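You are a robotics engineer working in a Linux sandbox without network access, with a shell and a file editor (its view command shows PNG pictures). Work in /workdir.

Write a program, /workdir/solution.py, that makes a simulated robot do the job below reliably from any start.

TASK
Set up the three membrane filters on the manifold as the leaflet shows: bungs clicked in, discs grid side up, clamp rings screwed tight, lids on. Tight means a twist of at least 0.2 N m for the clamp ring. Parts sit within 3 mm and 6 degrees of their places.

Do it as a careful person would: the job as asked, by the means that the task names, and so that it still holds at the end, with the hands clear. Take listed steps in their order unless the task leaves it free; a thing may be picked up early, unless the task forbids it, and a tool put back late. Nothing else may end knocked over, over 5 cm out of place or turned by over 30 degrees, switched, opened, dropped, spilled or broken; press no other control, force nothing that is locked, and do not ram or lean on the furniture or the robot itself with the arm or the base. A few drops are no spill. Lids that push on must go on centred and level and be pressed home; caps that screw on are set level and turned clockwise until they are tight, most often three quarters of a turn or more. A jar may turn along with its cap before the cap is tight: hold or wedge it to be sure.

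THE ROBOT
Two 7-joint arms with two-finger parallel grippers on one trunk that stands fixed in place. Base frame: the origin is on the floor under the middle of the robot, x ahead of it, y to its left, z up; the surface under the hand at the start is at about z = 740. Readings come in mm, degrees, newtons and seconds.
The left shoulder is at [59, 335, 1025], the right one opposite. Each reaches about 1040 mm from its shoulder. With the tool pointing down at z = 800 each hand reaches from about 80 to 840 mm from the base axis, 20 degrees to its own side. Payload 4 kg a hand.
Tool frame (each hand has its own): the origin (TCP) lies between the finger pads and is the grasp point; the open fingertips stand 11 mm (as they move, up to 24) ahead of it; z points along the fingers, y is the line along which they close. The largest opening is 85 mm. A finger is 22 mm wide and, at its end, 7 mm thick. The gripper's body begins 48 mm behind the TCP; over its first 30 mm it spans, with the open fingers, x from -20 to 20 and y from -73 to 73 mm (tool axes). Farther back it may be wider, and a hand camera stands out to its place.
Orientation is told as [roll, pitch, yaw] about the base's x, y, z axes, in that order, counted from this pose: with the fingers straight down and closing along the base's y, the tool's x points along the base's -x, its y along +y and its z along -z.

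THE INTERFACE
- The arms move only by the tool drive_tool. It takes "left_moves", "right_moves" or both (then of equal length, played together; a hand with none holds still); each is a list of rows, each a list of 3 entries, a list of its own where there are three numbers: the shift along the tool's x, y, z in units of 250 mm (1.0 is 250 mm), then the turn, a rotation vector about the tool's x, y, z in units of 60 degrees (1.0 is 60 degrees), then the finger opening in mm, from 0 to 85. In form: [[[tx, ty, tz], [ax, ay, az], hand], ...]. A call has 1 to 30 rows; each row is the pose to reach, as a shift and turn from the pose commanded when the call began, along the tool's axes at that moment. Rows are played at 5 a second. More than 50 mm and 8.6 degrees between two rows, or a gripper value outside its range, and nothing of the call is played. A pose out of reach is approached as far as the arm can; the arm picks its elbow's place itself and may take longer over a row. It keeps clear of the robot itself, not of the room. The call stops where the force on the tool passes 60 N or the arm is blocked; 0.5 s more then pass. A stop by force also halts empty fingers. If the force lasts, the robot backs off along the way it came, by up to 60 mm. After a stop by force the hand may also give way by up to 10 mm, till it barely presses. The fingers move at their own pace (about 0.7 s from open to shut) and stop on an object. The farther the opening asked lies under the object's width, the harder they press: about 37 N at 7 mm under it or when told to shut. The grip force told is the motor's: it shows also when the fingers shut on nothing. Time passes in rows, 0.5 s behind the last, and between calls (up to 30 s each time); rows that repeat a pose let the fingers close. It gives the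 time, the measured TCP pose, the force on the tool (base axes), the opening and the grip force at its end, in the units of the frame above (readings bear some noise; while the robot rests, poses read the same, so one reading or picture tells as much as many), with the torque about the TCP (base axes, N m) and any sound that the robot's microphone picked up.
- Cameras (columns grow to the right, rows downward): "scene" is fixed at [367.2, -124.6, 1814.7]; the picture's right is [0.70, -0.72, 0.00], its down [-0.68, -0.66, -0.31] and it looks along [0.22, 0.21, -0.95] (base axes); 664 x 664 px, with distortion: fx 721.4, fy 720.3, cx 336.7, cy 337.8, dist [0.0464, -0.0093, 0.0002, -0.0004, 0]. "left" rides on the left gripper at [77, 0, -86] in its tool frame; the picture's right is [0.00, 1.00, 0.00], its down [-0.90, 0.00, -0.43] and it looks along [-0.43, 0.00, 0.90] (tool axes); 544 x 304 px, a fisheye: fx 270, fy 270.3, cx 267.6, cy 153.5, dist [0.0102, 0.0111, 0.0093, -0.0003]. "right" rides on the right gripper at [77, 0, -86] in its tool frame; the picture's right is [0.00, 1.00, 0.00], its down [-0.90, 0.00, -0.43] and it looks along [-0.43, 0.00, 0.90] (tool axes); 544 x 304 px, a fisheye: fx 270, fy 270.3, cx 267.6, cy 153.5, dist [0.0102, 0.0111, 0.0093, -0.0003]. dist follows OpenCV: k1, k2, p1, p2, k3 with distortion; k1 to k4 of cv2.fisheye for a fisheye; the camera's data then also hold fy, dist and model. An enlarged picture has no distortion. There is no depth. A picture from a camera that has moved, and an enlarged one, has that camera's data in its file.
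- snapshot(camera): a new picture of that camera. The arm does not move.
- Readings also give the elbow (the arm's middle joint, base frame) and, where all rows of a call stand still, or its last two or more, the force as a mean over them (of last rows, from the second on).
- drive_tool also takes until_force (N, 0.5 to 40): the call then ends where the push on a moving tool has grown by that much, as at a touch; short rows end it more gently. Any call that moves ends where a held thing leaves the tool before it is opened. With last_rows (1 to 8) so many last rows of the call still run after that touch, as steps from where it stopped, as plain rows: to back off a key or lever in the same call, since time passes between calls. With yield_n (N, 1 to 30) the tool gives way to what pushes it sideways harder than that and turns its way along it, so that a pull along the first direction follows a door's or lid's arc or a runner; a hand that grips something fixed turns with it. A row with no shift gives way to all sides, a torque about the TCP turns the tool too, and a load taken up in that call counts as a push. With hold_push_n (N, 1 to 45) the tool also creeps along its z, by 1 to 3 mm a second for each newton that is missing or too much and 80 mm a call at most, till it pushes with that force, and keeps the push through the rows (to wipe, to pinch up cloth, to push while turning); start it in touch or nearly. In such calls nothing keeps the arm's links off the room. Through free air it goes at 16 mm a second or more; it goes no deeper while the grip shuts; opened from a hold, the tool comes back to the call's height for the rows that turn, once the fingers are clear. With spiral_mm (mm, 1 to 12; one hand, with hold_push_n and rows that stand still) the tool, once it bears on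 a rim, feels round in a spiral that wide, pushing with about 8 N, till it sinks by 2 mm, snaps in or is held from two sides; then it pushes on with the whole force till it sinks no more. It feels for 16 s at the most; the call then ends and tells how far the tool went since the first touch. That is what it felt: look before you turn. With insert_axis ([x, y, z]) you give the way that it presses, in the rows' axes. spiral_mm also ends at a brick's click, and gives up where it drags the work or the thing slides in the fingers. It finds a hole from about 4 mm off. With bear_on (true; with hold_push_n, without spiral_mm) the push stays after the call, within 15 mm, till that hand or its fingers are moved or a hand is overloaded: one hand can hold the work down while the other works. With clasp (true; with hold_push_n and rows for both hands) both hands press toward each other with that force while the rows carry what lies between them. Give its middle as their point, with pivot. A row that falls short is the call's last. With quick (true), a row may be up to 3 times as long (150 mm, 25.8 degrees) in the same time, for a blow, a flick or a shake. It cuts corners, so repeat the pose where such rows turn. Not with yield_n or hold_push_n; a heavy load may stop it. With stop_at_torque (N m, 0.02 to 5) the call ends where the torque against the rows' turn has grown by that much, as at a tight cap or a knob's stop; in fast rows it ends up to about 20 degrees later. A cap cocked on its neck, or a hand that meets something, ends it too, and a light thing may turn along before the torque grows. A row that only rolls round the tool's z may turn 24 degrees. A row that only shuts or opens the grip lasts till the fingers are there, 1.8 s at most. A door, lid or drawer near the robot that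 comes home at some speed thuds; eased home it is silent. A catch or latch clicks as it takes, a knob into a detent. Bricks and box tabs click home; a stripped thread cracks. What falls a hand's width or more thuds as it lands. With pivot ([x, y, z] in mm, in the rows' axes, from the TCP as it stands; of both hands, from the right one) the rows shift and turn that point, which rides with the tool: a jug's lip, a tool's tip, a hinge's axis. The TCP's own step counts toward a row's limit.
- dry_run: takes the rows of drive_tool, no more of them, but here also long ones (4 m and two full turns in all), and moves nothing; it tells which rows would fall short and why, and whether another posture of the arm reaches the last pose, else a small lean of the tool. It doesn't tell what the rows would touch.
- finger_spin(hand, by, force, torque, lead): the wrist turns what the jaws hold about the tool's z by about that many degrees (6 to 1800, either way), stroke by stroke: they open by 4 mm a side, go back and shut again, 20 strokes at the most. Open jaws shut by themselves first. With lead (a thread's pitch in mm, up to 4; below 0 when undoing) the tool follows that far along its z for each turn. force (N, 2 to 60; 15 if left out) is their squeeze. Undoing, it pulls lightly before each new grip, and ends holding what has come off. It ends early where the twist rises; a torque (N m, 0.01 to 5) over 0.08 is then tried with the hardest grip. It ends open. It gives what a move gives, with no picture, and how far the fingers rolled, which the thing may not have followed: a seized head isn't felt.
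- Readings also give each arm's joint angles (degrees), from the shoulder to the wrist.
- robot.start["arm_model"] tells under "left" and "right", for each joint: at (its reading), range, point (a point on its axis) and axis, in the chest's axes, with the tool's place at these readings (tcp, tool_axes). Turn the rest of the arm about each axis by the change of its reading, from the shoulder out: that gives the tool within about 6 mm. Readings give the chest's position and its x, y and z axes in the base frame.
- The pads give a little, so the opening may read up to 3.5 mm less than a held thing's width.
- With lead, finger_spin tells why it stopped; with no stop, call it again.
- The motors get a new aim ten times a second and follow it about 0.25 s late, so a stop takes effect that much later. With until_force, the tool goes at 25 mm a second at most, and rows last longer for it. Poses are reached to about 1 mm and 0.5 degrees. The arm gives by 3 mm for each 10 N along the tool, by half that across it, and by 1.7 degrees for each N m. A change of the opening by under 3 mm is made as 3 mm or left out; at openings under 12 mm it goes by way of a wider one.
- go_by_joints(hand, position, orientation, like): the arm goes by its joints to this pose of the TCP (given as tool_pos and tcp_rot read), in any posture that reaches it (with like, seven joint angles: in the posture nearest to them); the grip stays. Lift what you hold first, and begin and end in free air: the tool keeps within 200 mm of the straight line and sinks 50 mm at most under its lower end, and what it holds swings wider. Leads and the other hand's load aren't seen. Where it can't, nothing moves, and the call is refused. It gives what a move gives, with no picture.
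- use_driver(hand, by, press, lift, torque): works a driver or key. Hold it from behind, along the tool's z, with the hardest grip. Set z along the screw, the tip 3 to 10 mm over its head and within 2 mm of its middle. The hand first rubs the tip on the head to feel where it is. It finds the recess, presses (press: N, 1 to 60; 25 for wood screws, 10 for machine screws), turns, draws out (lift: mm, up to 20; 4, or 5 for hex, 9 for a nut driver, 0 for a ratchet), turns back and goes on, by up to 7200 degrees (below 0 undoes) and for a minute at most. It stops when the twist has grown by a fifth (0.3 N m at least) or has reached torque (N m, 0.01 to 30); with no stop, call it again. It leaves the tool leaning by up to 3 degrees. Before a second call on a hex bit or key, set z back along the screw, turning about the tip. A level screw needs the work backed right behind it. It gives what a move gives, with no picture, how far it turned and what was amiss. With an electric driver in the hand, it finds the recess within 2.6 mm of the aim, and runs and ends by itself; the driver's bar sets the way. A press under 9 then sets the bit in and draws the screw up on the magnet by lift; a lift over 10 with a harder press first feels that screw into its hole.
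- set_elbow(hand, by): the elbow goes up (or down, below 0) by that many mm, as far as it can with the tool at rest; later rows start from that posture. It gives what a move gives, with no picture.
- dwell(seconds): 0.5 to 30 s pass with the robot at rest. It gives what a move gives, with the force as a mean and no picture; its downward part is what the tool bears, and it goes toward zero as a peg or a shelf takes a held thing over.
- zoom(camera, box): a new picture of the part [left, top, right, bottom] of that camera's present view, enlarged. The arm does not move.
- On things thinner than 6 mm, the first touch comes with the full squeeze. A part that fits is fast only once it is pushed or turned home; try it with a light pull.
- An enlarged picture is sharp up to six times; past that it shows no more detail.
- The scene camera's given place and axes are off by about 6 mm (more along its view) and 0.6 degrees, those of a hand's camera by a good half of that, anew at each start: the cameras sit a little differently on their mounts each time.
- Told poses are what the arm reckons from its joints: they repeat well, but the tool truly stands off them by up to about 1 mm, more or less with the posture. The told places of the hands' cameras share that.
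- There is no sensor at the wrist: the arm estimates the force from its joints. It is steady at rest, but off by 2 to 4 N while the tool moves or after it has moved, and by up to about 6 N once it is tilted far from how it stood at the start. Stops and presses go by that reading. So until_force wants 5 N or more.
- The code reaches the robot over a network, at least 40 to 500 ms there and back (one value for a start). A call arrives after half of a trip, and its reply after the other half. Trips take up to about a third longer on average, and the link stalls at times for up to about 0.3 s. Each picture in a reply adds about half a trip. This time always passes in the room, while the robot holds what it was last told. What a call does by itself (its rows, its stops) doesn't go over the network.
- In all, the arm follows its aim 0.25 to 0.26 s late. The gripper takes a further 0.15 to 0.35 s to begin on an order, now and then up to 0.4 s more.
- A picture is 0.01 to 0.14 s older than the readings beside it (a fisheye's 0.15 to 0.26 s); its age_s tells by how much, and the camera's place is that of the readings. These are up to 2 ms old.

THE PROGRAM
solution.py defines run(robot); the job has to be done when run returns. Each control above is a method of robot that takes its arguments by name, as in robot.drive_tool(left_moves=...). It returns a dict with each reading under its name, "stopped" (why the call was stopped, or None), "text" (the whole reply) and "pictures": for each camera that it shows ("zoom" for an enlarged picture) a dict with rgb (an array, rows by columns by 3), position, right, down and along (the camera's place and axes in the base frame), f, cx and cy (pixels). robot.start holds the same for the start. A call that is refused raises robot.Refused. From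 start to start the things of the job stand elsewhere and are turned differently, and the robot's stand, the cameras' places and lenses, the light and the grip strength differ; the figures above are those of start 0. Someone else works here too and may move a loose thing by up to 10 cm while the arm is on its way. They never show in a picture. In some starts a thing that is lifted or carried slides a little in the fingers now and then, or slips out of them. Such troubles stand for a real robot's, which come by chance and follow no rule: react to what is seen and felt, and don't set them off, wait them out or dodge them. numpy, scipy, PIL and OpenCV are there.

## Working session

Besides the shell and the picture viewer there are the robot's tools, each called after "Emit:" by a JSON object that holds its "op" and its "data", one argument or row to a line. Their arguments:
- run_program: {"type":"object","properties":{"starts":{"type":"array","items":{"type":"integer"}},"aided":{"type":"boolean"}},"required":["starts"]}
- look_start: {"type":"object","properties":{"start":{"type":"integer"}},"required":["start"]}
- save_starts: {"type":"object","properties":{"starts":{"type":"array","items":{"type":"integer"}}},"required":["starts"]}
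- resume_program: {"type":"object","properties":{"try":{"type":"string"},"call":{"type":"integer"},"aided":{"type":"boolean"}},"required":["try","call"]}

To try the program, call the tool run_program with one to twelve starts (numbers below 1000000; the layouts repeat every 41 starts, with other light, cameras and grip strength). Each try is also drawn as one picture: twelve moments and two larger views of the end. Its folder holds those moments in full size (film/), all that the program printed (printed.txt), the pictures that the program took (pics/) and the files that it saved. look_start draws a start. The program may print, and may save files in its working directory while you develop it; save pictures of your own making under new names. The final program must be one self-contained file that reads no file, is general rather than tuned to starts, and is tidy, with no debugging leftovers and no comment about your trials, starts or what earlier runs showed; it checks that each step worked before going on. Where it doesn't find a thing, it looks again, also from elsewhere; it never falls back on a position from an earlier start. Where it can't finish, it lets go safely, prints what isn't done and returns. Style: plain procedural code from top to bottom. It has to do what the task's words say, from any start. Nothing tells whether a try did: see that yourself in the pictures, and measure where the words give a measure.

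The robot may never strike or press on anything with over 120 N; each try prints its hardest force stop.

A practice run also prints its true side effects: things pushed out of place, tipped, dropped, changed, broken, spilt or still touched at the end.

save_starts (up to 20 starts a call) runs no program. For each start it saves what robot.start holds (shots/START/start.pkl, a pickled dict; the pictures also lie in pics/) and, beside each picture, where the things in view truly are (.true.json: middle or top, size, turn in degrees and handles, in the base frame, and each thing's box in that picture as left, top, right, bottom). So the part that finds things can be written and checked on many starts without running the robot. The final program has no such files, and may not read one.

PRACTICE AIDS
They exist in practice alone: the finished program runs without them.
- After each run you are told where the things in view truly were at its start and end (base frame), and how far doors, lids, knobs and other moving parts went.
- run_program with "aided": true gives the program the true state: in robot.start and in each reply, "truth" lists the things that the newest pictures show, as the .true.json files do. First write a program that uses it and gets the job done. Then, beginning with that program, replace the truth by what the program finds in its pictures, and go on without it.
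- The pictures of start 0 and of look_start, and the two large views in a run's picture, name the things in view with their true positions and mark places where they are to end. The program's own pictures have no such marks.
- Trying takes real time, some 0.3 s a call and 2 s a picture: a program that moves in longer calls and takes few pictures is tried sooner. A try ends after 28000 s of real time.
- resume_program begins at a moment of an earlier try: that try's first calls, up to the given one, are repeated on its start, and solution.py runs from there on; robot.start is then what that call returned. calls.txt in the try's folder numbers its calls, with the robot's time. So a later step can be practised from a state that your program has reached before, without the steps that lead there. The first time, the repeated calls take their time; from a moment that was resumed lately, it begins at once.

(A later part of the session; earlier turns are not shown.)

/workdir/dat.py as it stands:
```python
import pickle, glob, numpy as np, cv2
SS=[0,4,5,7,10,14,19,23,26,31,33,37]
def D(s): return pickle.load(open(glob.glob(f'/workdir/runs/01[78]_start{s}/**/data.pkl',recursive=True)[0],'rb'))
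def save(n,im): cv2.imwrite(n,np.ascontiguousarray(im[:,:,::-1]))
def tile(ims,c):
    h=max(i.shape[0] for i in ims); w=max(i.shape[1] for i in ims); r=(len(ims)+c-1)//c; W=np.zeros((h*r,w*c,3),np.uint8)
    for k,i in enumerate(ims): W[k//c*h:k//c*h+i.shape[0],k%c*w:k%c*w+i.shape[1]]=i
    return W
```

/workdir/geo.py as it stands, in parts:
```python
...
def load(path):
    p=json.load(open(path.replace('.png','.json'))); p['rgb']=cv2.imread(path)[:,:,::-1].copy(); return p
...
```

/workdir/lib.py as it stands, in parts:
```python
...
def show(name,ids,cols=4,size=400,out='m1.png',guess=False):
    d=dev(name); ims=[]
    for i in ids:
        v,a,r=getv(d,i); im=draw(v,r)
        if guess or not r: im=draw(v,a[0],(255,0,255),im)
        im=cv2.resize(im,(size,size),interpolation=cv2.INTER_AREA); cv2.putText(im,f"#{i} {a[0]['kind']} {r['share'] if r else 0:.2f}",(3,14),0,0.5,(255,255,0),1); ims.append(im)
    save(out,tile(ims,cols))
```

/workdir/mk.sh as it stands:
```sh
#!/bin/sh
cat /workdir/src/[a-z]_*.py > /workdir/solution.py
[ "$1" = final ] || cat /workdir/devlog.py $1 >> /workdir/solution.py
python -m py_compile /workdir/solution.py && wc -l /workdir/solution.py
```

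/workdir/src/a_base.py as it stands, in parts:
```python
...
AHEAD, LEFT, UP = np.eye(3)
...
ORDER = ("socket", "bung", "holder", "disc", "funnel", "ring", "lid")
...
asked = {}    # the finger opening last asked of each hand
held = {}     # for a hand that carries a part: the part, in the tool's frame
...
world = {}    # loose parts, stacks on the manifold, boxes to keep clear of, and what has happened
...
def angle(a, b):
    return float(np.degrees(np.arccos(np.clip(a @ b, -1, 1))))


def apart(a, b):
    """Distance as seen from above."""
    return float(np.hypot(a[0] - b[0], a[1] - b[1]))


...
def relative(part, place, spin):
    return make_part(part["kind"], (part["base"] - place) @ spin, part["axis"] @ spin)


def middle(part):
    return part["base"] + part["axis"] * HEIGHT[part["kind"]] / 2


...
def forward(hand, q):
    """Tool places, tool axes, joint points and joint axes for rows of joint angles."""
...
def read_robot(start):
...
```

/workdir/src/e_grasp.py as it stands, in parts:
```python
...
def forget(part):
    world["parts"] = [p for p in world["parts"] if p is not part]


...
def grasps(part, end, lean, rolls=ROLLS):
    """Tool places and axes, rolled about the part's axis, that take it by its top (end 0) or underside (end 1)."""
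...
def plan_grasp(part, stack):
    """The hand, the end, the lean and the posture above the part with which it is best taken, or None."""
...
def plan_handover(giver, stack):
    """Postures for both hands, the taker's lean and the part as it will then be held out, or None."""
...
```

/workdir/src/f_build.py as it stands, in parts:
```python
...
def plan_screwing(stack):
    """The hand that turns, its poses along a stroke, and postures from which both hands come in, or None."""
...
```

```bash
cd /workdir && cat > t2.py <<'EOF'
from lib import *
import time,sys
for s in map(int,sys.argv[1:]):
    d=D(s); read_robot(d['start']); world.update(pickle.load(open(f'/tmp/w{s}.pkl','rb'))); out=[]; t0=time.time()
    for kind in ORDER[1:]:
        for st in world['stacks']:
            part=min([p for p in world['parts'] if p['kind']==kind],key=lambda p:apart(middle(p),st['place']))
            pl=plan_grasp(part,st)
            out.append(f"{kind[0]}:"+(f"{pl[0][0].upper()}{pl[2]}{'v' if pl[1] else ''}" if pl else 'NONE'+str(middle(part).round())))
            forget(part)
            if pl and pl[1]:
                P,R,_,_=forward(pl[0],pl[3][None]); pp,ss=grasps(part,1,pl[2]); i=(ss*R[0]).sum((1,2)).argmax(); held[pl[0]]=relative(part,pp[i],ss[i]); asked[pl[0]]=36
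                t1=time.time(); ph=plan_handover(pl[0],st); out.append(f"HO{ph and ph[2]}({time.time()-t1:.0f}s)"); held.clear()
            st['has'].append(kind)
            if kind=='ring':
                t1=time.time(); ps=plan_screwing(st); out.append(f"[{ps[0][0].upper()} n{len(ps[1])-1} l{angle(-ps[1][0][1][:,2],UP):.0f} {time.time()-t1:.0f}s]" if ps else '[NONE]')
    print(s,' '.join(out),round(time.time()-t0),flush=True)
EOF
(python t2.py 0 4 5 7 10 14 > /tmp/a.txt 2>&1 &  python t2.py 19 23 26 31 33 37 > /tmp/b.txt 2>&1; wait); cat /tmp/a.txt /tmp/b.txt
```

```text
0 b:L12 b:L24 b:R12 h:L-28 h:L-28 h:L35 d:L12 d:R24 d:R24 f:L12 f:L24 f:R24 r:L24 [L n8 l18 0s] r:R24 [L n8 l26 0s] r:R24 [R n10 l18 0s] l:L12 l:L24 l:R24 5
4 b:L0 b:R0 b:L-14 h:L0 h:L-14v HO0(1s) h:L-14 d:L0 d:L0 d:L-14 f:L0 f:L0 f:R0 r:L0 [L n16 l0 0s] r:L0 [L n16 l0 0s] r:L0 [L n16 l0 0s] l:L0 l:L0 l:L-14 3
5 b:L0 b:L0 b:L0 h:L12v HO24(1s) h:L-14 h:L-14 d:L0 d:L0 d:L-14 f:L12 f:L12 f:L0 r:L0 [L n16 l0 0s] r:L0 [L n16 l0 0s] r:L0 [L n16 l0 0s] l:L0 l:L0 l:R12 3
7 b:L0 b:L0 b:L0 h:L0 h:L0 h:L-14 d:L0 d:L0 d:L-14 f:L12 f:L12 f:R12 r:L0 [L n16 l0 0s] r:L0 [L n16 l0 0s] r:L0 [L n16 l0 0s] l:L0 l:L0 l:L0 2
10 b:L0 b:L0 b:L-14 h:L0 h:L-14 h:L-14 d:L0 d:L0 d:L-14 f:L0 f:L0 f:L0 r:L0 [L n13 l0 0s] r:L0 [L n16 l0 0s] r:L0 [L n16 l0 0s] l:L0 l:L0 l:R0 2
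14 b:L0 b:L0 b:L-14 h:L0 h:L0 h:L-14v HO12(1s) d:L0 d:L0 d:L0 f:L12 f:L24 f:L12 r:L0 [L n16 l0 0s] r:L0 [L n16 l0 0s] r:L12 [L n16 l0 0s] l:L0 l:L0 l:L-14 3
19 b:L0 b:L0 b:R0 h:L0v HO24(1s) h:L-28 h:L-14v HO12(1s) d:L0 d:L0 d:L12 f:L12 f:L24 f:L12 r:L0 [L n16 l0 0s] r:L0 [L n16 l0 0s] r:L12 [R n16 l0 0s] l:L0 l:L0 l:L12 4
23 b:L12 b:L12 b:L24 h:L12 h:L12 h:L-28 d:L12 d:L12 d:R24 f:L12 f:R35 f:L24 r:L12 [L n13 l10 0s] r:L12 [L n13 l18 0s] r:L24 [L n6 l18 0s] l:L12 l:L24 l:L-28 4
26 b:L0 b:L-14 b:L-14 h:L0 h:L0 h:L-14 d:L0 d:L-14 d:R-14 f:R0 f:R0 f:L0 r:L0 [L n13 l0 0s] r:L0 [L n13 l0 0s] r:L0 [R n16 l0 0s] l:L0 l:L0 l:R12 3
31 b:L0 b:L0 b:L-14 h:L12 h:L-14 h:L-14 d:L0 d:L12 d:L12 f:L12 f:L24 f:L12 r:L12 [L n16 l0 0s] r:L12 [L n16 l10 0s] r:L12 [L n13 l18 0s] l:L12 l:L12 l:R24 3
33 b:L12 b:L12 b:L-28 h:L24 h:L12 h:L24 d:L12 d:L12 d:R24 f:L24 f:L12 f:L24 r:L12 [L n16 l10 0s] r:L12 [L n13 l18 0s] r:R35 [R n8 l18 0s] l:L12 l:L12 l:L-28 4
37 b:L-14 b:L0 b:L-14 h:L0 h:L0 h:R-28 d:L0 d:L-14 d:L-14 f:L0 f:L0 f:R0 r:L0 [L n13 l0 0s] r:L-14 [L n16 l0 0s] r:L0 [L n16 l0 0s] l:L0 l:L0 l:L0 2
```

```bash
cd /workdir && ./mk.sh
```

```text
1379 /workdir/solution.py
```

Emit:
{"op": "run_program", "data": {
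  "starts": [10,0,4,7]
}}

```text
start 10: the program ran to its end; ended at 2668 s after 1484 calls; force stops 0; side effects: none; picture: runs/018_start10/film.png
truly, at the start (base frame, mm): filter manifold middle [570.0, 122.0, 774.0], turned -90.0 degrees; filter holder middle [625.0, 432.0, 769.0], turned 151.0 degrees; membrane disc middle [323.0, 340.0, 758.0], turned -90.0 degrees; filter funnel middle [405.0, 133.0, 772.0], turned -175.0 degrees; funnel lid middle [320.0, 122.0, 754.0], turned -180.0 degrees; filter holder middle [381.0, 514.0, 769.0], turned 113.0 degrees; membrane disc middle [395.0, 340.0, 758.0], turned -90.0 degrees; filter funnel middle [474.0, -50.0, 772.0], turned -25.0 degrees; funnel lid middle [474.0, 248.0, 754.0], turned -130.0 degrees; filter holder middle [300.0, 505.0, 769.0], turned 117.0 degrees; membrane disc middle [467.0, 340.0, 758.0], turned -90.0 degrees; filter funnel middle [509.0, -154.0, 772.0], turned -98.0 degrees; funnel lid middle [475.0, 166.0, 754.0], turned -10.0 degrees; rubber bung middle [317.0, 248.0, 753.0], turned 73.0 degrees; clamp ring middle [380.0, -2.0, 750.0], turned -84.0 degrees; rubber bung middle [403.0, 203.0, 753.0], turned 163.0 degrees
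truly, at the end (base frame, mm): filter manifold middle [570.0, 122.0, 774.0], turned -90.0 degrees; filter holder middle [636.0, 260.0, 760.0], turned -177.0 degrees; membrane disc middle [323.0, 340.0, 758.0], turned -90.0 degrees; filter funnel middle [570.0, 121.0, 886.0], turned -159.0 degrees; funnel lid middle [320.0, 122.0, 754.0], turned -180.0 degrees; filter holder middle [569.0, 122.0, 825.0], turned 140.0 degrees; membrane disc middle [569.0, 27.0, 853.0], turned -119.0 degrees; filter funnel middle [569.0, 28.0, 886.0], turned -11.0 degrees; funnel lid middle [569.0, 27.0, 925.0], turned -145.0 degrees; filter holder middle [569.0, 27.0, 825.0], turned 130.0 degrees; membrane disc middle [569.0, 122.0, 853.0], turned -108.0 degrees; filter funnel middle [509.0, -154.0, 772.0], turned -98.0 degrees; funnel lid middle [570.0, 121.0, 925.0], turned 50.0 degrees; rubber bung middle [569.0, 27.0, 807.0], turned -166.0 degrees; clamp ring middle [569.0, 122.0, 860.0], turned -64.0 degrees; rubber bung middle [570.0, 122.0, 807.0], turned 119.0 degrees
Not done: left filter: no bung; left filter: no holder; left filter: no disc; left filter: no funnel; left filter: no ring; left filter: no lid; left filter: ring not tight; middle filter: ring not tight; right filter: ring not tight
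t 2668.0 calls 1481

start 0: the program ran to its end; ended at 2704 s after 1893 calls; force stops 0; side effects: none; picture: runs/018_start0/film.png
truly, at the start (base frame, mm): filter manifold middle [759.0, 8.0, 774.0], turned -86.0 degrees; filter holder middle [691.0, 467.0, 769.0], turned -71.0 degrees; membrane disc middle [482.0, 297.0, 758.0], turned -93.0 degrees; filter funnel middle [507.0, -150.0, 772.0], turned -77.0 degrees; funnel lid middle [481.0, 137.0, 754.0], turned -137.0 degrees; filter holder middle [472.0, 458.0, 769.0], turned -127.0 degrees; membrane disc middle [553.0, 293.0, 758.0], turned -93.0 degrees; filter funnel middle [546.0, -61.0, 772.0], turned -101.0 degrees; funnel lid middle [639.0, 186.0, 754.0], turned -169.0 degrees; filter holder middle [567.0, 453.0, 769.0], turned -50.0 degrees; membrane disc middle [625.0, 289.0, 758.0], turned -93.0 degrees; filter funnel middle [523.0, -223.0, 772.0], turned -170.0 degrees; funnel lid middle [632.0, -52.0, 754.0], turned -167.0 degrees; rubber bung middle [460.0, 218.0, 753.0], turned -92.0 degrees; clamp ring middle [452.0, -71.0, 750.0], turned -13.0 degrees; rubber bung middle [660.0, 103.0, 753.0], turned 41.0 degrees
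truly, at the end (base frame, mm): 
Not done: middle filter: no funnel; middle filter: no ring; middle filter: no lid; middle filter: ring not tight; right filter: no disc; right filter: no funnel; right filter: no ring; right filter: no lid; right filter: ring not tight
t 2704.3 calls 1889

start 4: the program ran to its end; ended at 2586 s after 1719 calls; force stops 0; side effects: none; picture: runs/018_start4/film.png
truly, at the start (base frame, mm): filter manifold middle [559.0, 118.0, 774.0], turned -95.0 degrees; filter holder middle [401.0, 425.0, 774.0], turned -93.0 degrees; membrane disc middle [359.0, 339.0, 758.0], turned -93.0 degrees; filter funnel middle [310.0, -110.0, 772.0], turned 18.0 degrees; funnel lid middle [323.0, 189.0, 754.0], turned 44.0 degrees; filter holder middle [362.0, 510.0, 769.0], turned -65.0 degrees; membrane disc middle [431.0, 335.0, 758.0], turned -93.0 degrees; filter funnel middle [516.0, -98.0, 772.0], turned 98.0 degrees; funnel lid middle [405.0, 182.0, 754.0], turned -98.0 degrees; filter holder middle [603.0, 506.0, 769.0], turned 176.0 degrees; membrane disc middle [503.0, 331.0, 758.0], turned -93.0 degrees; filter funnel middle [650.0, -211.0, 772.0], turned 137.0 degrees; funnel lid middle [451.0, 93.0, 754.0], turned -79.0 degrees; rubber bung middle [480.0, 501.0, 753.0], turned -147.0 degrees; clamp ring middle [335.0, 16.0, 750.0], turned -89.0 degrees; rubber bung middle [351.0, 107.0, 753.0], turned -12.0 degrees
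truly, at the end (base frame, mm): filter manifold middle [559.0, 118.0, 774.0], turned -95.0 degrees; filter holder middle [559.0, 119.0, 825.0], turned -138.0 degrees; membrane disc middle [359.0, 339.0, 758.0], turned -93.0 degrees; filter funnel middle [310.0, -110.0, 772.0], turned 18.0 degrees; funnel lid middle [323.0, 189.0, 754.0], turned 44.0 degrees; filter holder middle [362.0, 510.0, 769.0], turned -65.0 degrees; membrane disc middle [550.0, 24.0, 853.0], turned -124.0 degrees; filter funnel middle [627.0, 82.0, 763.0], turned 82.0 degrees; funnel lid middle [405.0, 182.0, 754.0], turned -98.0 degrees; filter holder middle [550.0, 24.0, 825.0], turned -117.0 degrees; membrane disc middle [559.0, 119.0, 853.0], turned -122.0 degrees; filter funnel middle [650.0, -211.0, 772.0], turned 137.0 degrees; funnel lid middle [451.0, 93.0, 754.0], turned -79.0 degrees; rubber bung middle [480.0, 501.0, 753.0], turned -147.0 degrees; clamp ring middle [335.0, 16.0, 750.0], turned -89.0 degrees; rubber bung middle [550.0, 24.0, 807.0], turned -27.0 degrees
Not done: left filter: no bung; left filter: no holder; left filter: no disc; left filter: no funnel; left filter: no ring; left filter: no lid; left filter: ring not tight; middle filter: no funnel; middle filter: no ring; middle filter: no lid; middle filter: ring not tight; right filter: no funnel; right filter: no ring; right filter: no lid; right filter: ring not tight
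t 2585.6 calls 1719

start 7: the program ran to its end; ended at 3122 s after 1561 calls; force stops 0; side effects: none; picture: runs/018_start7/film.png
truly, at the start (base frame, mm): filter manifold middle [633.0, 116.0, 774.0], turned -86.0 degrees; filter holder middle [658.0, 376.0, 769.0], turned -47.0 degrees; membrane disc middle [355.0, 264.0, 758.0], turned -80.0 degrees; filter funnel middle [507.0, -198.0, 772.0], turned 90.0 degrees; funnel lid middle [396.0, 101.0, 754.0], turned 10.0 degrees; filter holder middle [396.0, 372.0, 774.0], turned -179.0 degrees; membrane disc middle [426.0, 277.0, 758.0], turned -80.0 degrees; filter funnel middle [640.0, -123.0, 772.0], turned -169.0 degrees; funnel lid middle [518.0, 172.0, 754.0], turned 37.0 degrees; filter holder middle [487.0, 457.0, 769.0], turned -40.0 degrees; membrane disc middle [497.0, 290.0, 758.0], turned -80.0 degrees; filter funnel middle [682.0, -222.0, 772.0], turned 70.0 degrees; funnel lid middle [461.0, 27.0, 754.0], turned -88.0 degrees; rubber bung middle [374.0, 179.0, 753.0], turned 48.0 degrees; clamp ring middle [387.0, -155.0, 750.0], turned -87.0 degrees; rubber bung middle [528.0, 28.0, 753.0], turned -159.0 degrees
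truly, at the end (base frame, mm): filter manifold middle [642.0, 181.0, 774.0], turned -86.0 degrees; filter holder middle [658.0, 376.0, 769.0], turned -47.0 degrees; membrane disc middle [355.0, 264.0, 758.0], turned -80.0 degrees; filter funnel middle [507.0, -198.0, 772.0], turned 90.0 degrees; funnel lid middle [396.0, 101.0, 754.0], turned 10.0 degrees; filter holder middle [396.0, 372.0, 774.0], turned -179.0 degrees; membrane disc middle [426.0, 277.0, 758.0], turned -80.0 degrees; filter funnel middle [640.0, -123.0, 772.0], turned -169.0 degrees; funnel lid middle [518.0, 172.0, 754.0], turned 37.0 degrees; filter holder middle [487.0, 457.0, 769.0], turned -40.0 degrees; membrane disc middle [497.0, 290.0, 758.0], turned -80.0 degrees; filter funnel middle [682.0, -222.0, 772.0], turned 70.0 degrees; funnel lid middle [461.0, 27.0, 754.0], turned -88.0 degrees; rubber bung middle [374.0, 179.0, 753.0], turned 48.0 degrees; clamp ring middle [387.0, -155.0, 750.0], turned -87.0 degrees; rubber bung middle [568.0, 2.0, 753.0], turned -150.0 degrees
Not done: left filter: no bung; left filter: no holder; left filter: no disc; left filter: no funnel; left filter: no ring; left filter: no lid; left filter: ring not tight; middle filter: no bung; middle filter: no holder; middle filter: no disc; middle filter: no funnel; middle filter: no ring; middle filter: no lid; middle filter: ring not tight; right filter: no bung; right filter: no holder; right filter: no disc; right filter: no funnel; right filter: no ring; right filter: no lid; right filter: ring not tight
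t 3121.7 calls 1561
```

```bash
cd /workdir; f=$(find runs/018_start10 -name log.txt); grep -v ' \. ' $f | cut -c1-200 | grep -v 'settle\|travel left M = True\|travel right M = True' | sed -n 1,130p
```

```text
   2    3.4 > survey_room 
   3   11.5  < travel  right [-19.9 -2.3 0.0 95.2 0.0 87.1 19.9] = True
   4   20.8  < travel  left [1.5 5.5 0.0 101.9 -0.0 72.6 -1.5] = True
   6   24.0  < travel  left [32.8 14.0 0.0 91.4 -0.0 74.6 -32.7] = True
   8   27.0  < travel  left [51.6 33.9 0.0 60.5 -0.0 85.5 -51.5] = True
  10   29.6  < travel  left [57.4 28.8 0.0 73.4 20.1 66.8 -63.5] = True
  12   32.4  < travel  left [38.6 8.0 0.0 103.3 17.1 52.4 -47.1] = True
  14   36.2  < travel  left [1.9 -2.3 0.0 114.4 1.0 45.9 -2.4] = True
  16   38.4  < travel  left [1.4 12.6 0.0 102.5 1.3 33.0 -2.3] = True
  18   42.0  < travel  left [30.2 20.1 0.0 91.9 23.4 42.1 -44.1] = True
  20   45.0  < travel  left [48.7 38.4 0.0 61.1 27.1 61.0 -57.9] = True
  21   45.0  < find_manifold list9 = ([568.0 121.0 0.0],M)
  21   45.0  < find_parts list9 = None 
      ring@[379.0 1.0 739.0]^[0.0 0.0] sc1.01 | ring@[382.0 -110.0 739.0]^[0.0 0.0] sc0.99 | ring@[295.0 49.0 739.0]^[0.0 0.0] sc0.99 | bung@[316.0 247.0 739.3]^[0.0 0.0] sc0.97 | funnel@[403.0 133.0 
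  21   45.0  < find_room list9 [568.0 121.0 0.0] M = None [568.0 121.0 765.0] [568.0 -14.0 762.0] [568.0 256.0 762.0] [500.0 750.0 1000.0] [807.7 78.7 825.5] [1049.0 0.0 1000.0] [745.0 -597.0 740.0] [
  21   45.0 < survey_room = True
  21   45.0 > calibrate  right
  22   79.1  < travel  left [6.1 -5.7 0.0 100.1 -0.0 85.6 -6.1] = True
  23   84.8  < travel  right [60.5 -4.5 0.0 119.8 26.8 54.8 -74.2] = True
  25   85.9  < locate {} ring@[382.0 -110.0 739.0]^[0.0 0.0] sc0.99 16 1 = ring@[382.2 -112.5 742.4]^[-0.5 0.1] sh0.97 #0
  26   91.3  < travel  right [64.2 33.2 0.0 130.7 66.9 30.5 -147.1] = True
  28   92.3  < locate {} ring@[382.0 -110.0 739.0]^[0.0 0.0] sc0.99 16 1 = None #1
  29   97.3  < travel  right [69.9 8.9 0.0 105.6 27.5 59.4 -82.8] = True
  31   98.4  < locate {} ring@[379.0 1.0 739.0]^[0.0 0.0] sc1.01 16 1 = ring@[377.7 -4.1 742.4]^[-0.4 0.1] sh0.97 #2
  32  102.8  < travel  right [69.4 35.1 0.0 124.4 70.5 27.8 -135.2] = True
  34  103.9  < locate {} ring@[379.0 1.0 739.0]^[0.0 0.0] sc1.01 16 1 = ring@[377.2 -3.8 742.6]^[-0.9 0.0] sh0.89 #3
  36  110.1  < travel  right [49.5 42.3 0.0 88.6 5.8 51.3 -118.3] = True
  38  111.2  < locate {} ring@[379.0 1.0 739.0]^[0.0 0.0] sc1.01 16 1 = ring@[378.0 -2.4 743.7]^[-0.1 -0.1] sh0.66 #4
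  39  114.4  < travel  right [59.4 13.8 0.0 100.7 8.7 71.3 -127.6] = True
  41  115.5  < locate {} ring@[379.0 1.0 739.0]^[0.0 0.0] sc1.01 16 1 = ring@[377.4 -1.8 743.1]^[0.1 0.3] sh0.81 #5
  42  121.3  < travel  right [47.9 35.6 0.0 105.1 0.0 39.3 -47.9] = True
  44  122.3  < locate {} ring@[379.0 1.0 739.0]^[0.0 0.0] sc1.01 16 1 = ring@[379.0 -3.4 743.7]^[-0.2 -0.2] sh0.71 #6
  46  128.0  < travel  right [39.6 31.7 0.0 111.6 -0.9 31.7 6.1] = True
  48  129.0  < locate {} ring@[379.0 1.0 739.0]^[0.0 0.0] sc1.01 16 1 = ring@[379.3 -3.6 743.7]^[-0.1 -0.1] sh0.69 #7
  49  132.2  < travel  right [58.8 13.3 0.0 101.4 -1.3 55.3 6.8] = True
  51  133.2  < locate {} ring@[379.0 1.0 739.0]^[0.0 0.0] sc1.01 16 1 = ring@[380.5 -2.8 743.7]^[-0.2 -0.4] sh0.77 #8
  51  133.2  < solve_mount right ring@[379.0 1.0 739.0]^[0.0 0.0] sc1.01 (({},[3.7 -37.0 375.8]),({},[3.1 -14.6 151.3]),({},[46.4 -13.7 155.1]),({},[-108.0 -32.3 335.9]),({},[3.6 -8.9 146.7]),({},[-42
  51  133.2 < calibrate = True
  51  133.2 > calibrate  left
  52  138.6  < travel  right [-19.9 -2.3 0.0 95.2 0.0 87.1 19.9] = True
  53  143.5  < travel  left [69.8 8.9 0.0 106.0 27.5 59.1 -82.9] = True
  55  144.6  < locate {} ring@[379.0 1.0 739.0]^[0.0 0.0] sc1.01 16 1 = ring@[378.2 -2.7 733.5]^[-0.3 0.0] sh0.97 #9
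  56  148.8  < travel  left [71.1 39.6 0.0 111.8 47.4 39.6 -131.2] = True
  58  149.8  < locate {} ring@[379.0 1.0 739.0]^[0.0 0.0] sc1.01 16 1 = ring@[379.2 -3.0 733.6]^[-0.7 -0.2] sh0.89 #10
  60  160.9  < travel  left [37.8 33.6 0.0 108.1 -4.1 34.0 30.6] = True
  62  162.0  < locate {} ring@[379.0 1.0 739.0]^[0.0 0.0] sc1.01 16 1 = ring@[377.2 0.9 734.9]^[0.1 -0.2] sh0.66 #11
  63  165.1  < travel  left [58.8 13.2 0.0 101.9 -1.3 55.0 6.9] = True
  65  166.1  < locate {} ring@[379.0 1.0 739.0]^[0.0 0.0] sc1.01 16 1 = ring@[377.6 0.4 734.7]^[-0.0 0.1] sh0.82 #12
  66  170.8  < travel  left [47.9 35.6 0.0 105.3 -0.0 39.1 -47.9] = True
  68  171.9  < locate {} ring@[379.0 1.0 739.0]^[0.0 0.0] sc1.01 16 1 = ring@[375.2 -2.6 735.2]^[-0.1 -0.1] sh0.72 #13
  70  177.6  < travel  left [51.6 41.0 0.0 91.7 6.7 48.1 -101.1] = True
  72  178.6  < locate {} ring@[379.0 1.0 739.0]^[0.0 0.0] sc1.01 16 1 = ring@[377.4 -5.0 735.0]^[-0.1 0.0] sh0.70 #14
  73  181.8  < travel  left [59.2 13.9 0.0 101.0 8.7 71.0 -127.5] = True
  75  182.9  < locate {} ring@[379.0 1.0 739.0]^[0.0 0.0] sc1.01 16 1 = ring@[378.3 -5.1 734.7]^[-0.1 -0.3] sh0.78 #15
  75  182.9  < solve_mount left ring@[379.0 1.0 739.0]^[0.0 0.0] sc1.01 (({},[4.4 -38.2 385.5]),({},[3.4 -14.6 159.8]),({},[45.4 -14.5 164.4]),({},[-109.2 -33.9 344.4]),({},[3.3 -10.5 155.9]),({},[-42
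  75  182.9 < calibrate = True
  75  182.9 > survey_room 
  76  191.1  < travel  left [1.5 5.5 0.0 101.9 -0.0 72.6 -1.5] = True
  78  194.2  < travel  left [32.8 14.0 0.0 91.4 -0.0 74.6 -32.7] = True
  80  197.2  < travel  left [51.6 33.9 0.0 60.5 -0.0 85.5 -51.5] = True
  82  199.8  < travel  left [57.4 28.8 0.0 73.4 20.1 66.8 -63.5] = True
  84  202.7  < travel  left [38.6 8.0 0.0 103.3 17.1 52.4 -47.1] = True
  86  206.5  < travel  left [1.9 -2.3 0.0 114.4 1.0 45.9 -2.4] = True
  88  208.8  < travel  left [1.4 12.6 0.0 102.5 1.3 33.0 -2.3] = True
  90  212.6  < travel  left [30.2 20.1 0.0 91.9 23.4 42.1 -44.1] = True
  92  215.5  < travel  left [48.7 38.4 0.0 61.1 27.1 61.0 -57.9] = True
  93  215.5  < find_manifold list9 = ([571.0 121.0 0.0],M)
  93  215.5  < find_parts list9 = None 
      ring@[379.0 -2.0 739.0]^[0.0 0.0] sc1.02 | funnel@[403.0 133.0 739.5]^[0.0 0.0] sc1.00 | funnel@[475.0 -50.0 739.5]^[0.0 0.0] sc1.00 | ring@[298.0 49.0 739.0]^[0.0 0.0] sc0.99 | ring@[304.0 -80.
  93  215.5  < find_room list9 [571.0 121.0 0.0] M = None [571.0 121.0 765.0] [571.0 -14.0 762.0] [571.0 256.0 762.0] [500.0 765.0 1000.0] [810.5 72.7 825.5] [1051.9 0.0 1000.0] [748.0 -600.0 740.0] [
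  93  215.5 < survey_room = True
  93  215.5 > add_part  bung stack[571.0 216.0 0.0]
  93  215.5  > fetch  bung stack[571.0 216.0 0.0]
  93  215.5   > pick_up  bung@[583.0 331.0 739.3]^[0.0 0.0] sc0.95 stack[571.0 216.0 0.0]
  93  215.5    > reach_for  bung@[583.0 331.0 739.3]^[0.0 0.0] sc0.95 stack[571.0 216.0 0.0]
  93  215.5     < plan_grasp bung@[583.0 331.0 739.3]^[0.0 0.0] sc0.95 stack[571.0 216.0 0.0] = (left,0,0,[-0.2 39.8 0.0 86.4 -0.0 53.9 -59.8])
  95  250.8     < travel  left [-0.2 39.8 0.0 86.4 -0.0 53.9 -59.8] = True
  97  251.8     < locate {} bung@[583.0 331.0 739.3]^[0.0 0.0] sc0.95 14 1 = bung@[583.7 329.8 739.9]^[-0.0 0.2] sh0.80 #16
 104  259.2     < locate {} bung@[583.7 329.8 739.9]^[-0.0 0.2] sh0.80 sc0.95 6 1 = bung@[583.4 329.8 739.8]^[-0.0 0.3] sh0.75 #17
 109  265.1    < reach_for = (left,0,0)
 112  268.7    < feel_along  left [583.4 330.1 779.7] [-0.0 -0.0 -1.0] (5,2,0) 8 = -0.41
 113  270.3    < close_on  left bung@[583.4 329.8 739.8]^[-0.0 0.3] sh0.75 sc0.95 0 = True
 115  273.2   < pick_up = (left,0)
 115  273.2   > deliver  left stack[571.0 216.0 0.0]
 117  278.4    < travel  left [12.4 36.2 0.0 88.5 0.1 55.2 2.5] = True
 119  279.5     < locate {} bung@[554.0 219.8 836.5]^[-0.1 -0.0] 5 4 = bung@[552.0 220.5 834.0]^[-0.3 -0.4] sh0.50 #18
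 119  279.5     < locate {} bung@[554.0 219.8 836.5]^[-0.1 -0.0] 14 30 ([-0.3 -1.0 -0.0]) = bung@[552.0 220.6 834.0]^[-0.4 -0.5] sh0.49 #19
 119  279.5    < measure_load  left = 0.53
 120  279.5    < locate {} socket@[571.0 216.0 788.0]^[0.0 0.0] 7 0.50 = socket@[569.8 216.8 787.9]^[0.0 -0.0] sh0.82 #20
 129  291.6    < feel_along  left [573.0 216.2 836.0] [-0.0 -0.0 -1.0] (26.00,21.00,18.00,16.00,12.00,-4) 6 = 9.27
 131  297.4    < travel  left [13.6 36.7 0.0 87.0 -0.3 56.0 -58.4] = True
 133  298.4     < locate {} bung@[557.4 203.7 835.6]^[-0.2 -0.0] 5 4 = None #21
 133  298.4     < locate {} bung@[557.4 203.7 835.6]^[-0.2 -0.0] 14 30 ([0.7 -0.7 0.0]) = bung@[559.4 206.0 838.1]^[-11.6 -11.9] sh0.59 #22
 133  298.4    < measure_load  left = 16.76
 134  302.6    < travel  left [8.2 49.9 0.0 63.7 -6.6 81.9 -18.7] = True
 136  303.7     < locate {} bung@[565.9 215.9 835.8]^[-0.1 -0.1] 5 4 = bung@[565.6 215.1 835.9]^[-0.1 0.1] sh0.58 #23
 136  303.7     < locate {} bung@[565.9 215.9 835.8]^[-0.1 -0.1] 14 30 ([0.2 -1.0 0.0]) = bung@[565.5 215.1 835.8]^[-0.1 0.2] sh0.58 #24
 136  303.7    < measure_load  left = 0.17
 137  303.7    < locate {} socket@[569.8 216.8 787.9]^[0.0 0.0] 7 0.50 = socket@[568.8 216.1 787.3]^[0.0 -0.0] sh0.91 #25
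 145  315.4    < feel_along  left [580.4 219.6 831.3] [-0.0 -0.0 -1.0] (26.00,21.00,18.00,16.00,12.00,-4) 6 = 8.75
 147  321.7    < travel  left [2.3 35.0 0.0 94.5 -21.6 47.6 -90.9] = True
 149  322.8     < locate {} bung@[569.6 212.4 835.1]^[-0.1 0.1] 5 4 = None #26
 149  322.8     < locate {} bung@[569.6 212.4 835.1]^[-0.1 0.1] 14 30 ([1.0 0.2 0.0]) = bung@[568.5 214.5 837.8]^[3.5 -17.3] sh0.57 #27
 149  322.8    < measure_load  left = 17.68
 150  325.1     REFUSED go_by_joints it found no way there; nothing moved
 150  325.1    < travel  left [31.2 51.3 0.0 70.7 29.5 79.1 48.2] = False
 152  326.5     < locate {} bung@[568.8 213.9 873.6]^[3.4 -17.3] 5 4 = bung@[568.5 214.7 873.3]^[3.5 -17.3] sh0.56 #28
 152  326.5     < locate {} bung@[568.8 213.9 873.6]^[3.4 -17.3] 14 30 ([1.0 0.2 0.0]) = bung@[568.5 214.7 873.3]^[3.5 -17.3] sh0.56 #29
 152  326.5    < measure_load  left = 17.71
 152  326.5     REFUSED go_by_joints it found no way there; nothing moved
 152  326.5    < travel  left [28.3 56.7 0.0 58.7 24.3 89.8 41.6] = False
 154  329.0     < locate {} bung@[568.5 214.7 873.3]^[3.5 -17.3] 5 4 = bung@[568.5 214.6 873.4]^[3.5 -17.3] sh0.57 #30
 154  329.0     < locate {} bung@[568.5 214.7 873.3]^[3.5 -17.3] 14 30 ([1.0 0.2 0.0]) = bung@[568.5 214.6 873.4]^[3.5 -17.3] sh0.56 #31
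 154  329.0    < measure_load  left = 17.70
 154  329.0   < deliver = False
 154  329.0   > put_back  left [583.4 329.9 752.8]
 155  333.4    < travel  left [-19.8 33.6 0.0 112.1 -62.6 35.2 -61.6] = True
 159  341.6    < feel_along  left [569.5 344.4 769.9] [-0.0 -0.0 -1.0] (40,10,-8) 6 = -0.54
 161  344.5   < put_back = None
 161  344.5  < fetch = None
 161  344.5  > survey 
 163  350.4   < travel  left [18.0 2.4 0.0 102.5 -0.0 75.1 -18.0] = True
 165  353.6   < travel  left [45.3 17.5 0.0 83.8 -0.0 78.7 -45.3] = True
 167  357.1   < travel  left [59.5 43.7 0.0 39.8 -0.0 96.5 -59.5] = True
 169  359.8   < travel  left [65.2 37.9 0.0 54.8 20.3 78.4 -67.7] = True
 171  363.2   < travel  left [52.2 12.6 0.0 94.8 19.9 60.3 -60.2] = True
 173  366.4   < travel  left [22.5 -5.2 0.0 114.1 10.6 51.1 -27.7] = True
 175  368.7   < travel  left [16.2 9.0 0.0 104.0 14.2 36.9 -25.3] = True
 177  371.8   < travel  left [42.2 22.6 0.0 85.2 27.3 50.7 -55.6] = True
 179  375.3   < travel  left [56.7 47.0 0.0 42.0 27.4 74.0 -60.3] = True
```

```bash
cd /workdir && f=$(find runs/018_start10 -name log.txt); awk '$1>=95 && $1<=146' $f | grep ' \. ' | cut -c1-190; python -c "
from lib import *
show('018_start10',[17,18,20,22,23,25,27,16],4,400)"
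```

```text
  95  247.6      . g l [583.0, 331.1, 853.5] [0.1, -0.2, -120.0] F [0.8, 2.0, 0.6] op 48.4 0.0 q3 0.9 
  96  250.8     . d l [583.2, 330.9, 853.6] [0.1, -0.2, -120.1] F [0.5, 1.9, 0.6] op 48.4 0.0 q3 1.0 
  98  251.8      . d l [583.5, 330.5, 795.0] [0.0, -0.2, -120.1] F [-0.5, 0.9, 3.1] op 48.4 0.0 q3 1.2 
  99  254.0      . d l [584.0, 329.1, 795.5] [0.1, -0.2, -120.1] F [-0.8, 1.5, 1.4] op 48.4 0.2 q3 1.2 
 100  255.0      . d l [582.9, 330.5, 795.2] [0.1, -0.2, -120.1] F [-1.0, 1.0, 1.4] op 48.4 0.2 q3 1.2 
 101  256.1      . d l [584.1, 329.4, 795.4] [0.1, -0.2, -120.1] F [0.3, 0.9, 1.2] op 48.4 0.0 q3 1.2 
 102  257.1      . d l [583.1, 330.4, 795.6] [0.1, -0.2, -120.1] F [-0.4, 0.9, 0.1] op 48.4 0.1 q3 1.2 
 103  258.2     . d l [583.2, 330.3, 795.6] [0.1, -0.2, -120.1] F [-0.3, 0.9, 0.2] op 48.4 0.0 q3 1.2 
 105  259.2      . d l [584.7, 330.1, 795.5] [0.1, -0.2, -119.6] F [-0.9, 0.9, 0.9] op 48.4 0.1 q3 1.4 
 106  261.0      . d l [582.4, 329.4, 795.2] [0.0, -0.2, -120.1] F [0.7, 0.6, 0.1] op 48.4 0.1 q3 1.2 
 107  262.0      . d l [584.2, 330.3, 795.3] [0.1, -0.2, -120.1] F [-0.2, 0.7, 0.3] op 48.4 0.1 q3 1.2 
 108  263.1      . d l [582.5, 330.4, 795.3] [0.1, -0.2, -120.1] F [-1.0, 1.0, 0.2] op 48.4 0.1 q3 1.2 
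 109  264.1      . d l [583.9, 330.2, 795.5] [0.1, -0.2, -120.1] F [0.4, 2.3, 1.2] op 48.4 0.0 q3 1.2 
 110  265.1     . d l [583.8, 330.2, 784.5] [0.1, -0.2, -120.1] F [-0.4, 1.2, 1.9] op 48.4 0.1 q3 1.3 
 111  266.6     . d l [582.5, 329.1, 782.4] [0.0, -0.2, -120.1] F [0.4, 0.6, 1.5] op 48.4 0.0 q3 1.3 
 112  267.6     . d l [583.9, 330.1, 779.3] [0.0, -0.2, -120.1] F [0.0, 1.6, 1.0] op 48.4 0.1 q3 1.3 
 113  268.7     . d l [584.1, 331.1, 780.0] [0.1, -0.2, -120.1] F [0.5, 2.6, 1.4] op 32.8 10.5 q3 1.3 
 114  270.3    . d l [583.5, 330.6, 809.4] [0.1, -0.2, -120.1] F [-0.6, 0.5, 0.3] op 32.8 10.6 q3 1.5 
 115  272.0    . d l [583.2, 330.7, 854.7] [0.1, -0.1, -120.1] F [0.4, 1.2, 0.6] op 32.8 10.7 q3 1.8 
 116  273.2     . g l [555.0, 219.3, 911.7] [-0.1, 0.2, 165.0] F [0.7, -0.1, 0.5] op 32.8 10.7 q3 -0.4 
 117  277.4     . d l [555.1, 219.4, 876.7] [-0.1, 0.2, 165.0] F [0.7, 1.0, 0.9] op 32.8 11.2 q3 -0.4 
 118  278.4     . d l [555.1, 219.6, 876.2] [-0.1, 0.2, 165.0] F [0.5, 1.5, 2.1] op 32.8 11.1 q3 -0.4 
 121  279.5     . d l [572.6, 216.3, 870.2] [0.5, -0.3, 165.0] F [-0.5, 1.3, 0.3] op 32.8 10.6 q3 -0.6 
 122  282.3     . d l [573.5, 216.2, 869.9] [0.4, 0.2, 165.0] F [0.2, 1.4, 0.4] op 32.8 10.5 q3 -0.6 
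 123  283.4     . d l [573.1, 216.2, 861.7] [0.4, 0.1, 165.0] F [-0.1, 0.9, 1.0] op 32.8 10.5 q3 -0.6 
 124  284.6     . d l [572.3, 216.4, 857.0] [0.4, 0.2, 165.0] F [0.0, 0.9, 1.3] op 32.8 10.4 q3 -0.6 
 125  285.7     . d l [573.9, 215.9, 853.8] [0.4, 0.2, 165.0] F [0.6, 1.2, 1.0] op 32.8 10.5 q3 -0.6 
 126  286.7     . d l [572.3, 216.2, 852.2] [0.4, 0.2, 165.0] F [-0.3, 0.5, -0.2] op 32.8 10.3 q3 -0.6 
 127  287.8     . d l [573.5, 216.1, 848.1] [0.4, 0.2, 165.0] F [0.2, -0.1, 0.3] op 32.8 10.9 q3 -0.6 
 128  288.8     . d l [573.5, 216.2, 847.0] [0.4, 0.2, 165.0] F [-0.8, 0.6, 0.9] op 32.8 10.0 q3 -0.6 STOP stopped in row 2 (left hand): the force on the tool changed by as much as was asked
 129  290.2     . d l [573.4, 216.2, 845.3] [0.4, 0.1, 165.0] F [0.2, 0.7, 1.5] op 32.5 9.3 q3 -0.7 STOP stopped in row 3 (left hand): the force on the tool changed by as much as was asked; 
 130  291.6    . d l [573.2, 216.2, 878.7] [0.4, 0.2, 165.0] F [-0.5, 1.4, -0.5] op 32.5 9.2 q3 -0.7 
 131  293.2     . g l [559.5, 206.3, 877.7] [0.5, 0.1, -135.2] F [0.8, 1.4, 0.3] op 32.5 9.7 q3 1.8 
 132  297.4     . d l [559.6, 206.4, 877.8] [0.5, 0.1, -135.3] F [0.9, 1.4, 0.4] op 32.5 9.7 q3 1.7 
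 134  298.4     . g l [577.3, 218.7, 873.8] [0.8, -16.5, -167.8] F [0.0, 0.4, -0.3] op 32.5 9.2 q3 -0.3 
 135  302.6     . d l [577.2, 218.6, 873.8] [0.8, -16.5, -167.7] F [-0.1, 0.4, -0.3] op 32.5 9.4 q3 -0.3 
 138  303.7     . d l [580.8, 219.2, 865.2] [0.8, -16.5, -167.7] F [0.5, 0.3, -0.5] op 32.5 9.6 q3 -0.3 
 139  306.5     . d l [580.3, 220.3, 858.0] [0.8, -16.6, -167.7] F [1.5, -0.1, 0.5] op 32.5 9.4 q3 -0.3 
 140  307.8     . d l [580.9, 219.2, 851.5] [0.8, -16.5, -167.7] F [-0.6, 1.2, 0.9] op 32.5 9.4 q3 -0.3 
 141  309.0     . d l [579.8, 219.5, 849.6] [0.8, -16.5, -167.7] F [-1.0, 2.0, 0.2] op 32.5 9.9 q3 -0.3 
 142  310.2     . d l [579.8, 219.5, 846.9] [0.8, -16.5, -167.7] F [-0.7, 0.9, 0.8] op 32.5 9.2 q3 -0.3 
 143  311.3     . d l [580.6, 219.6, 843.5] [0.8, -16.5, -167.8] F [0.8, -1.0, 0.2] op 32.5 9.8 q3 -0.3 
 144  312.5     . d l [580.4, 219.7, 843.1] [0.8, -16.5, -167.7] F [0.1, -0.7, 0.4] op 32.5 8.8 q3 -0.3 STOP stopped in row 3 (left hand): the force on the tool changed by as much as was ask
 145  313.9     . d l [580.8, 219.4, 840.0] [0.8, -16.5, -167.7] F [-0.4, 0.3, 0.3] op 32.5 9.2 q3 -0.3 STOP stopped in row 3 (left hand): the force on the tool changed by as much as was ask
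 146  315.4    . d l [580.4, 219.6, 874.1] [0.7, -16.7, -167.7] F [-0.1, 1.8, 0.1] op 32.5 9.2 q3 -0.2 
```

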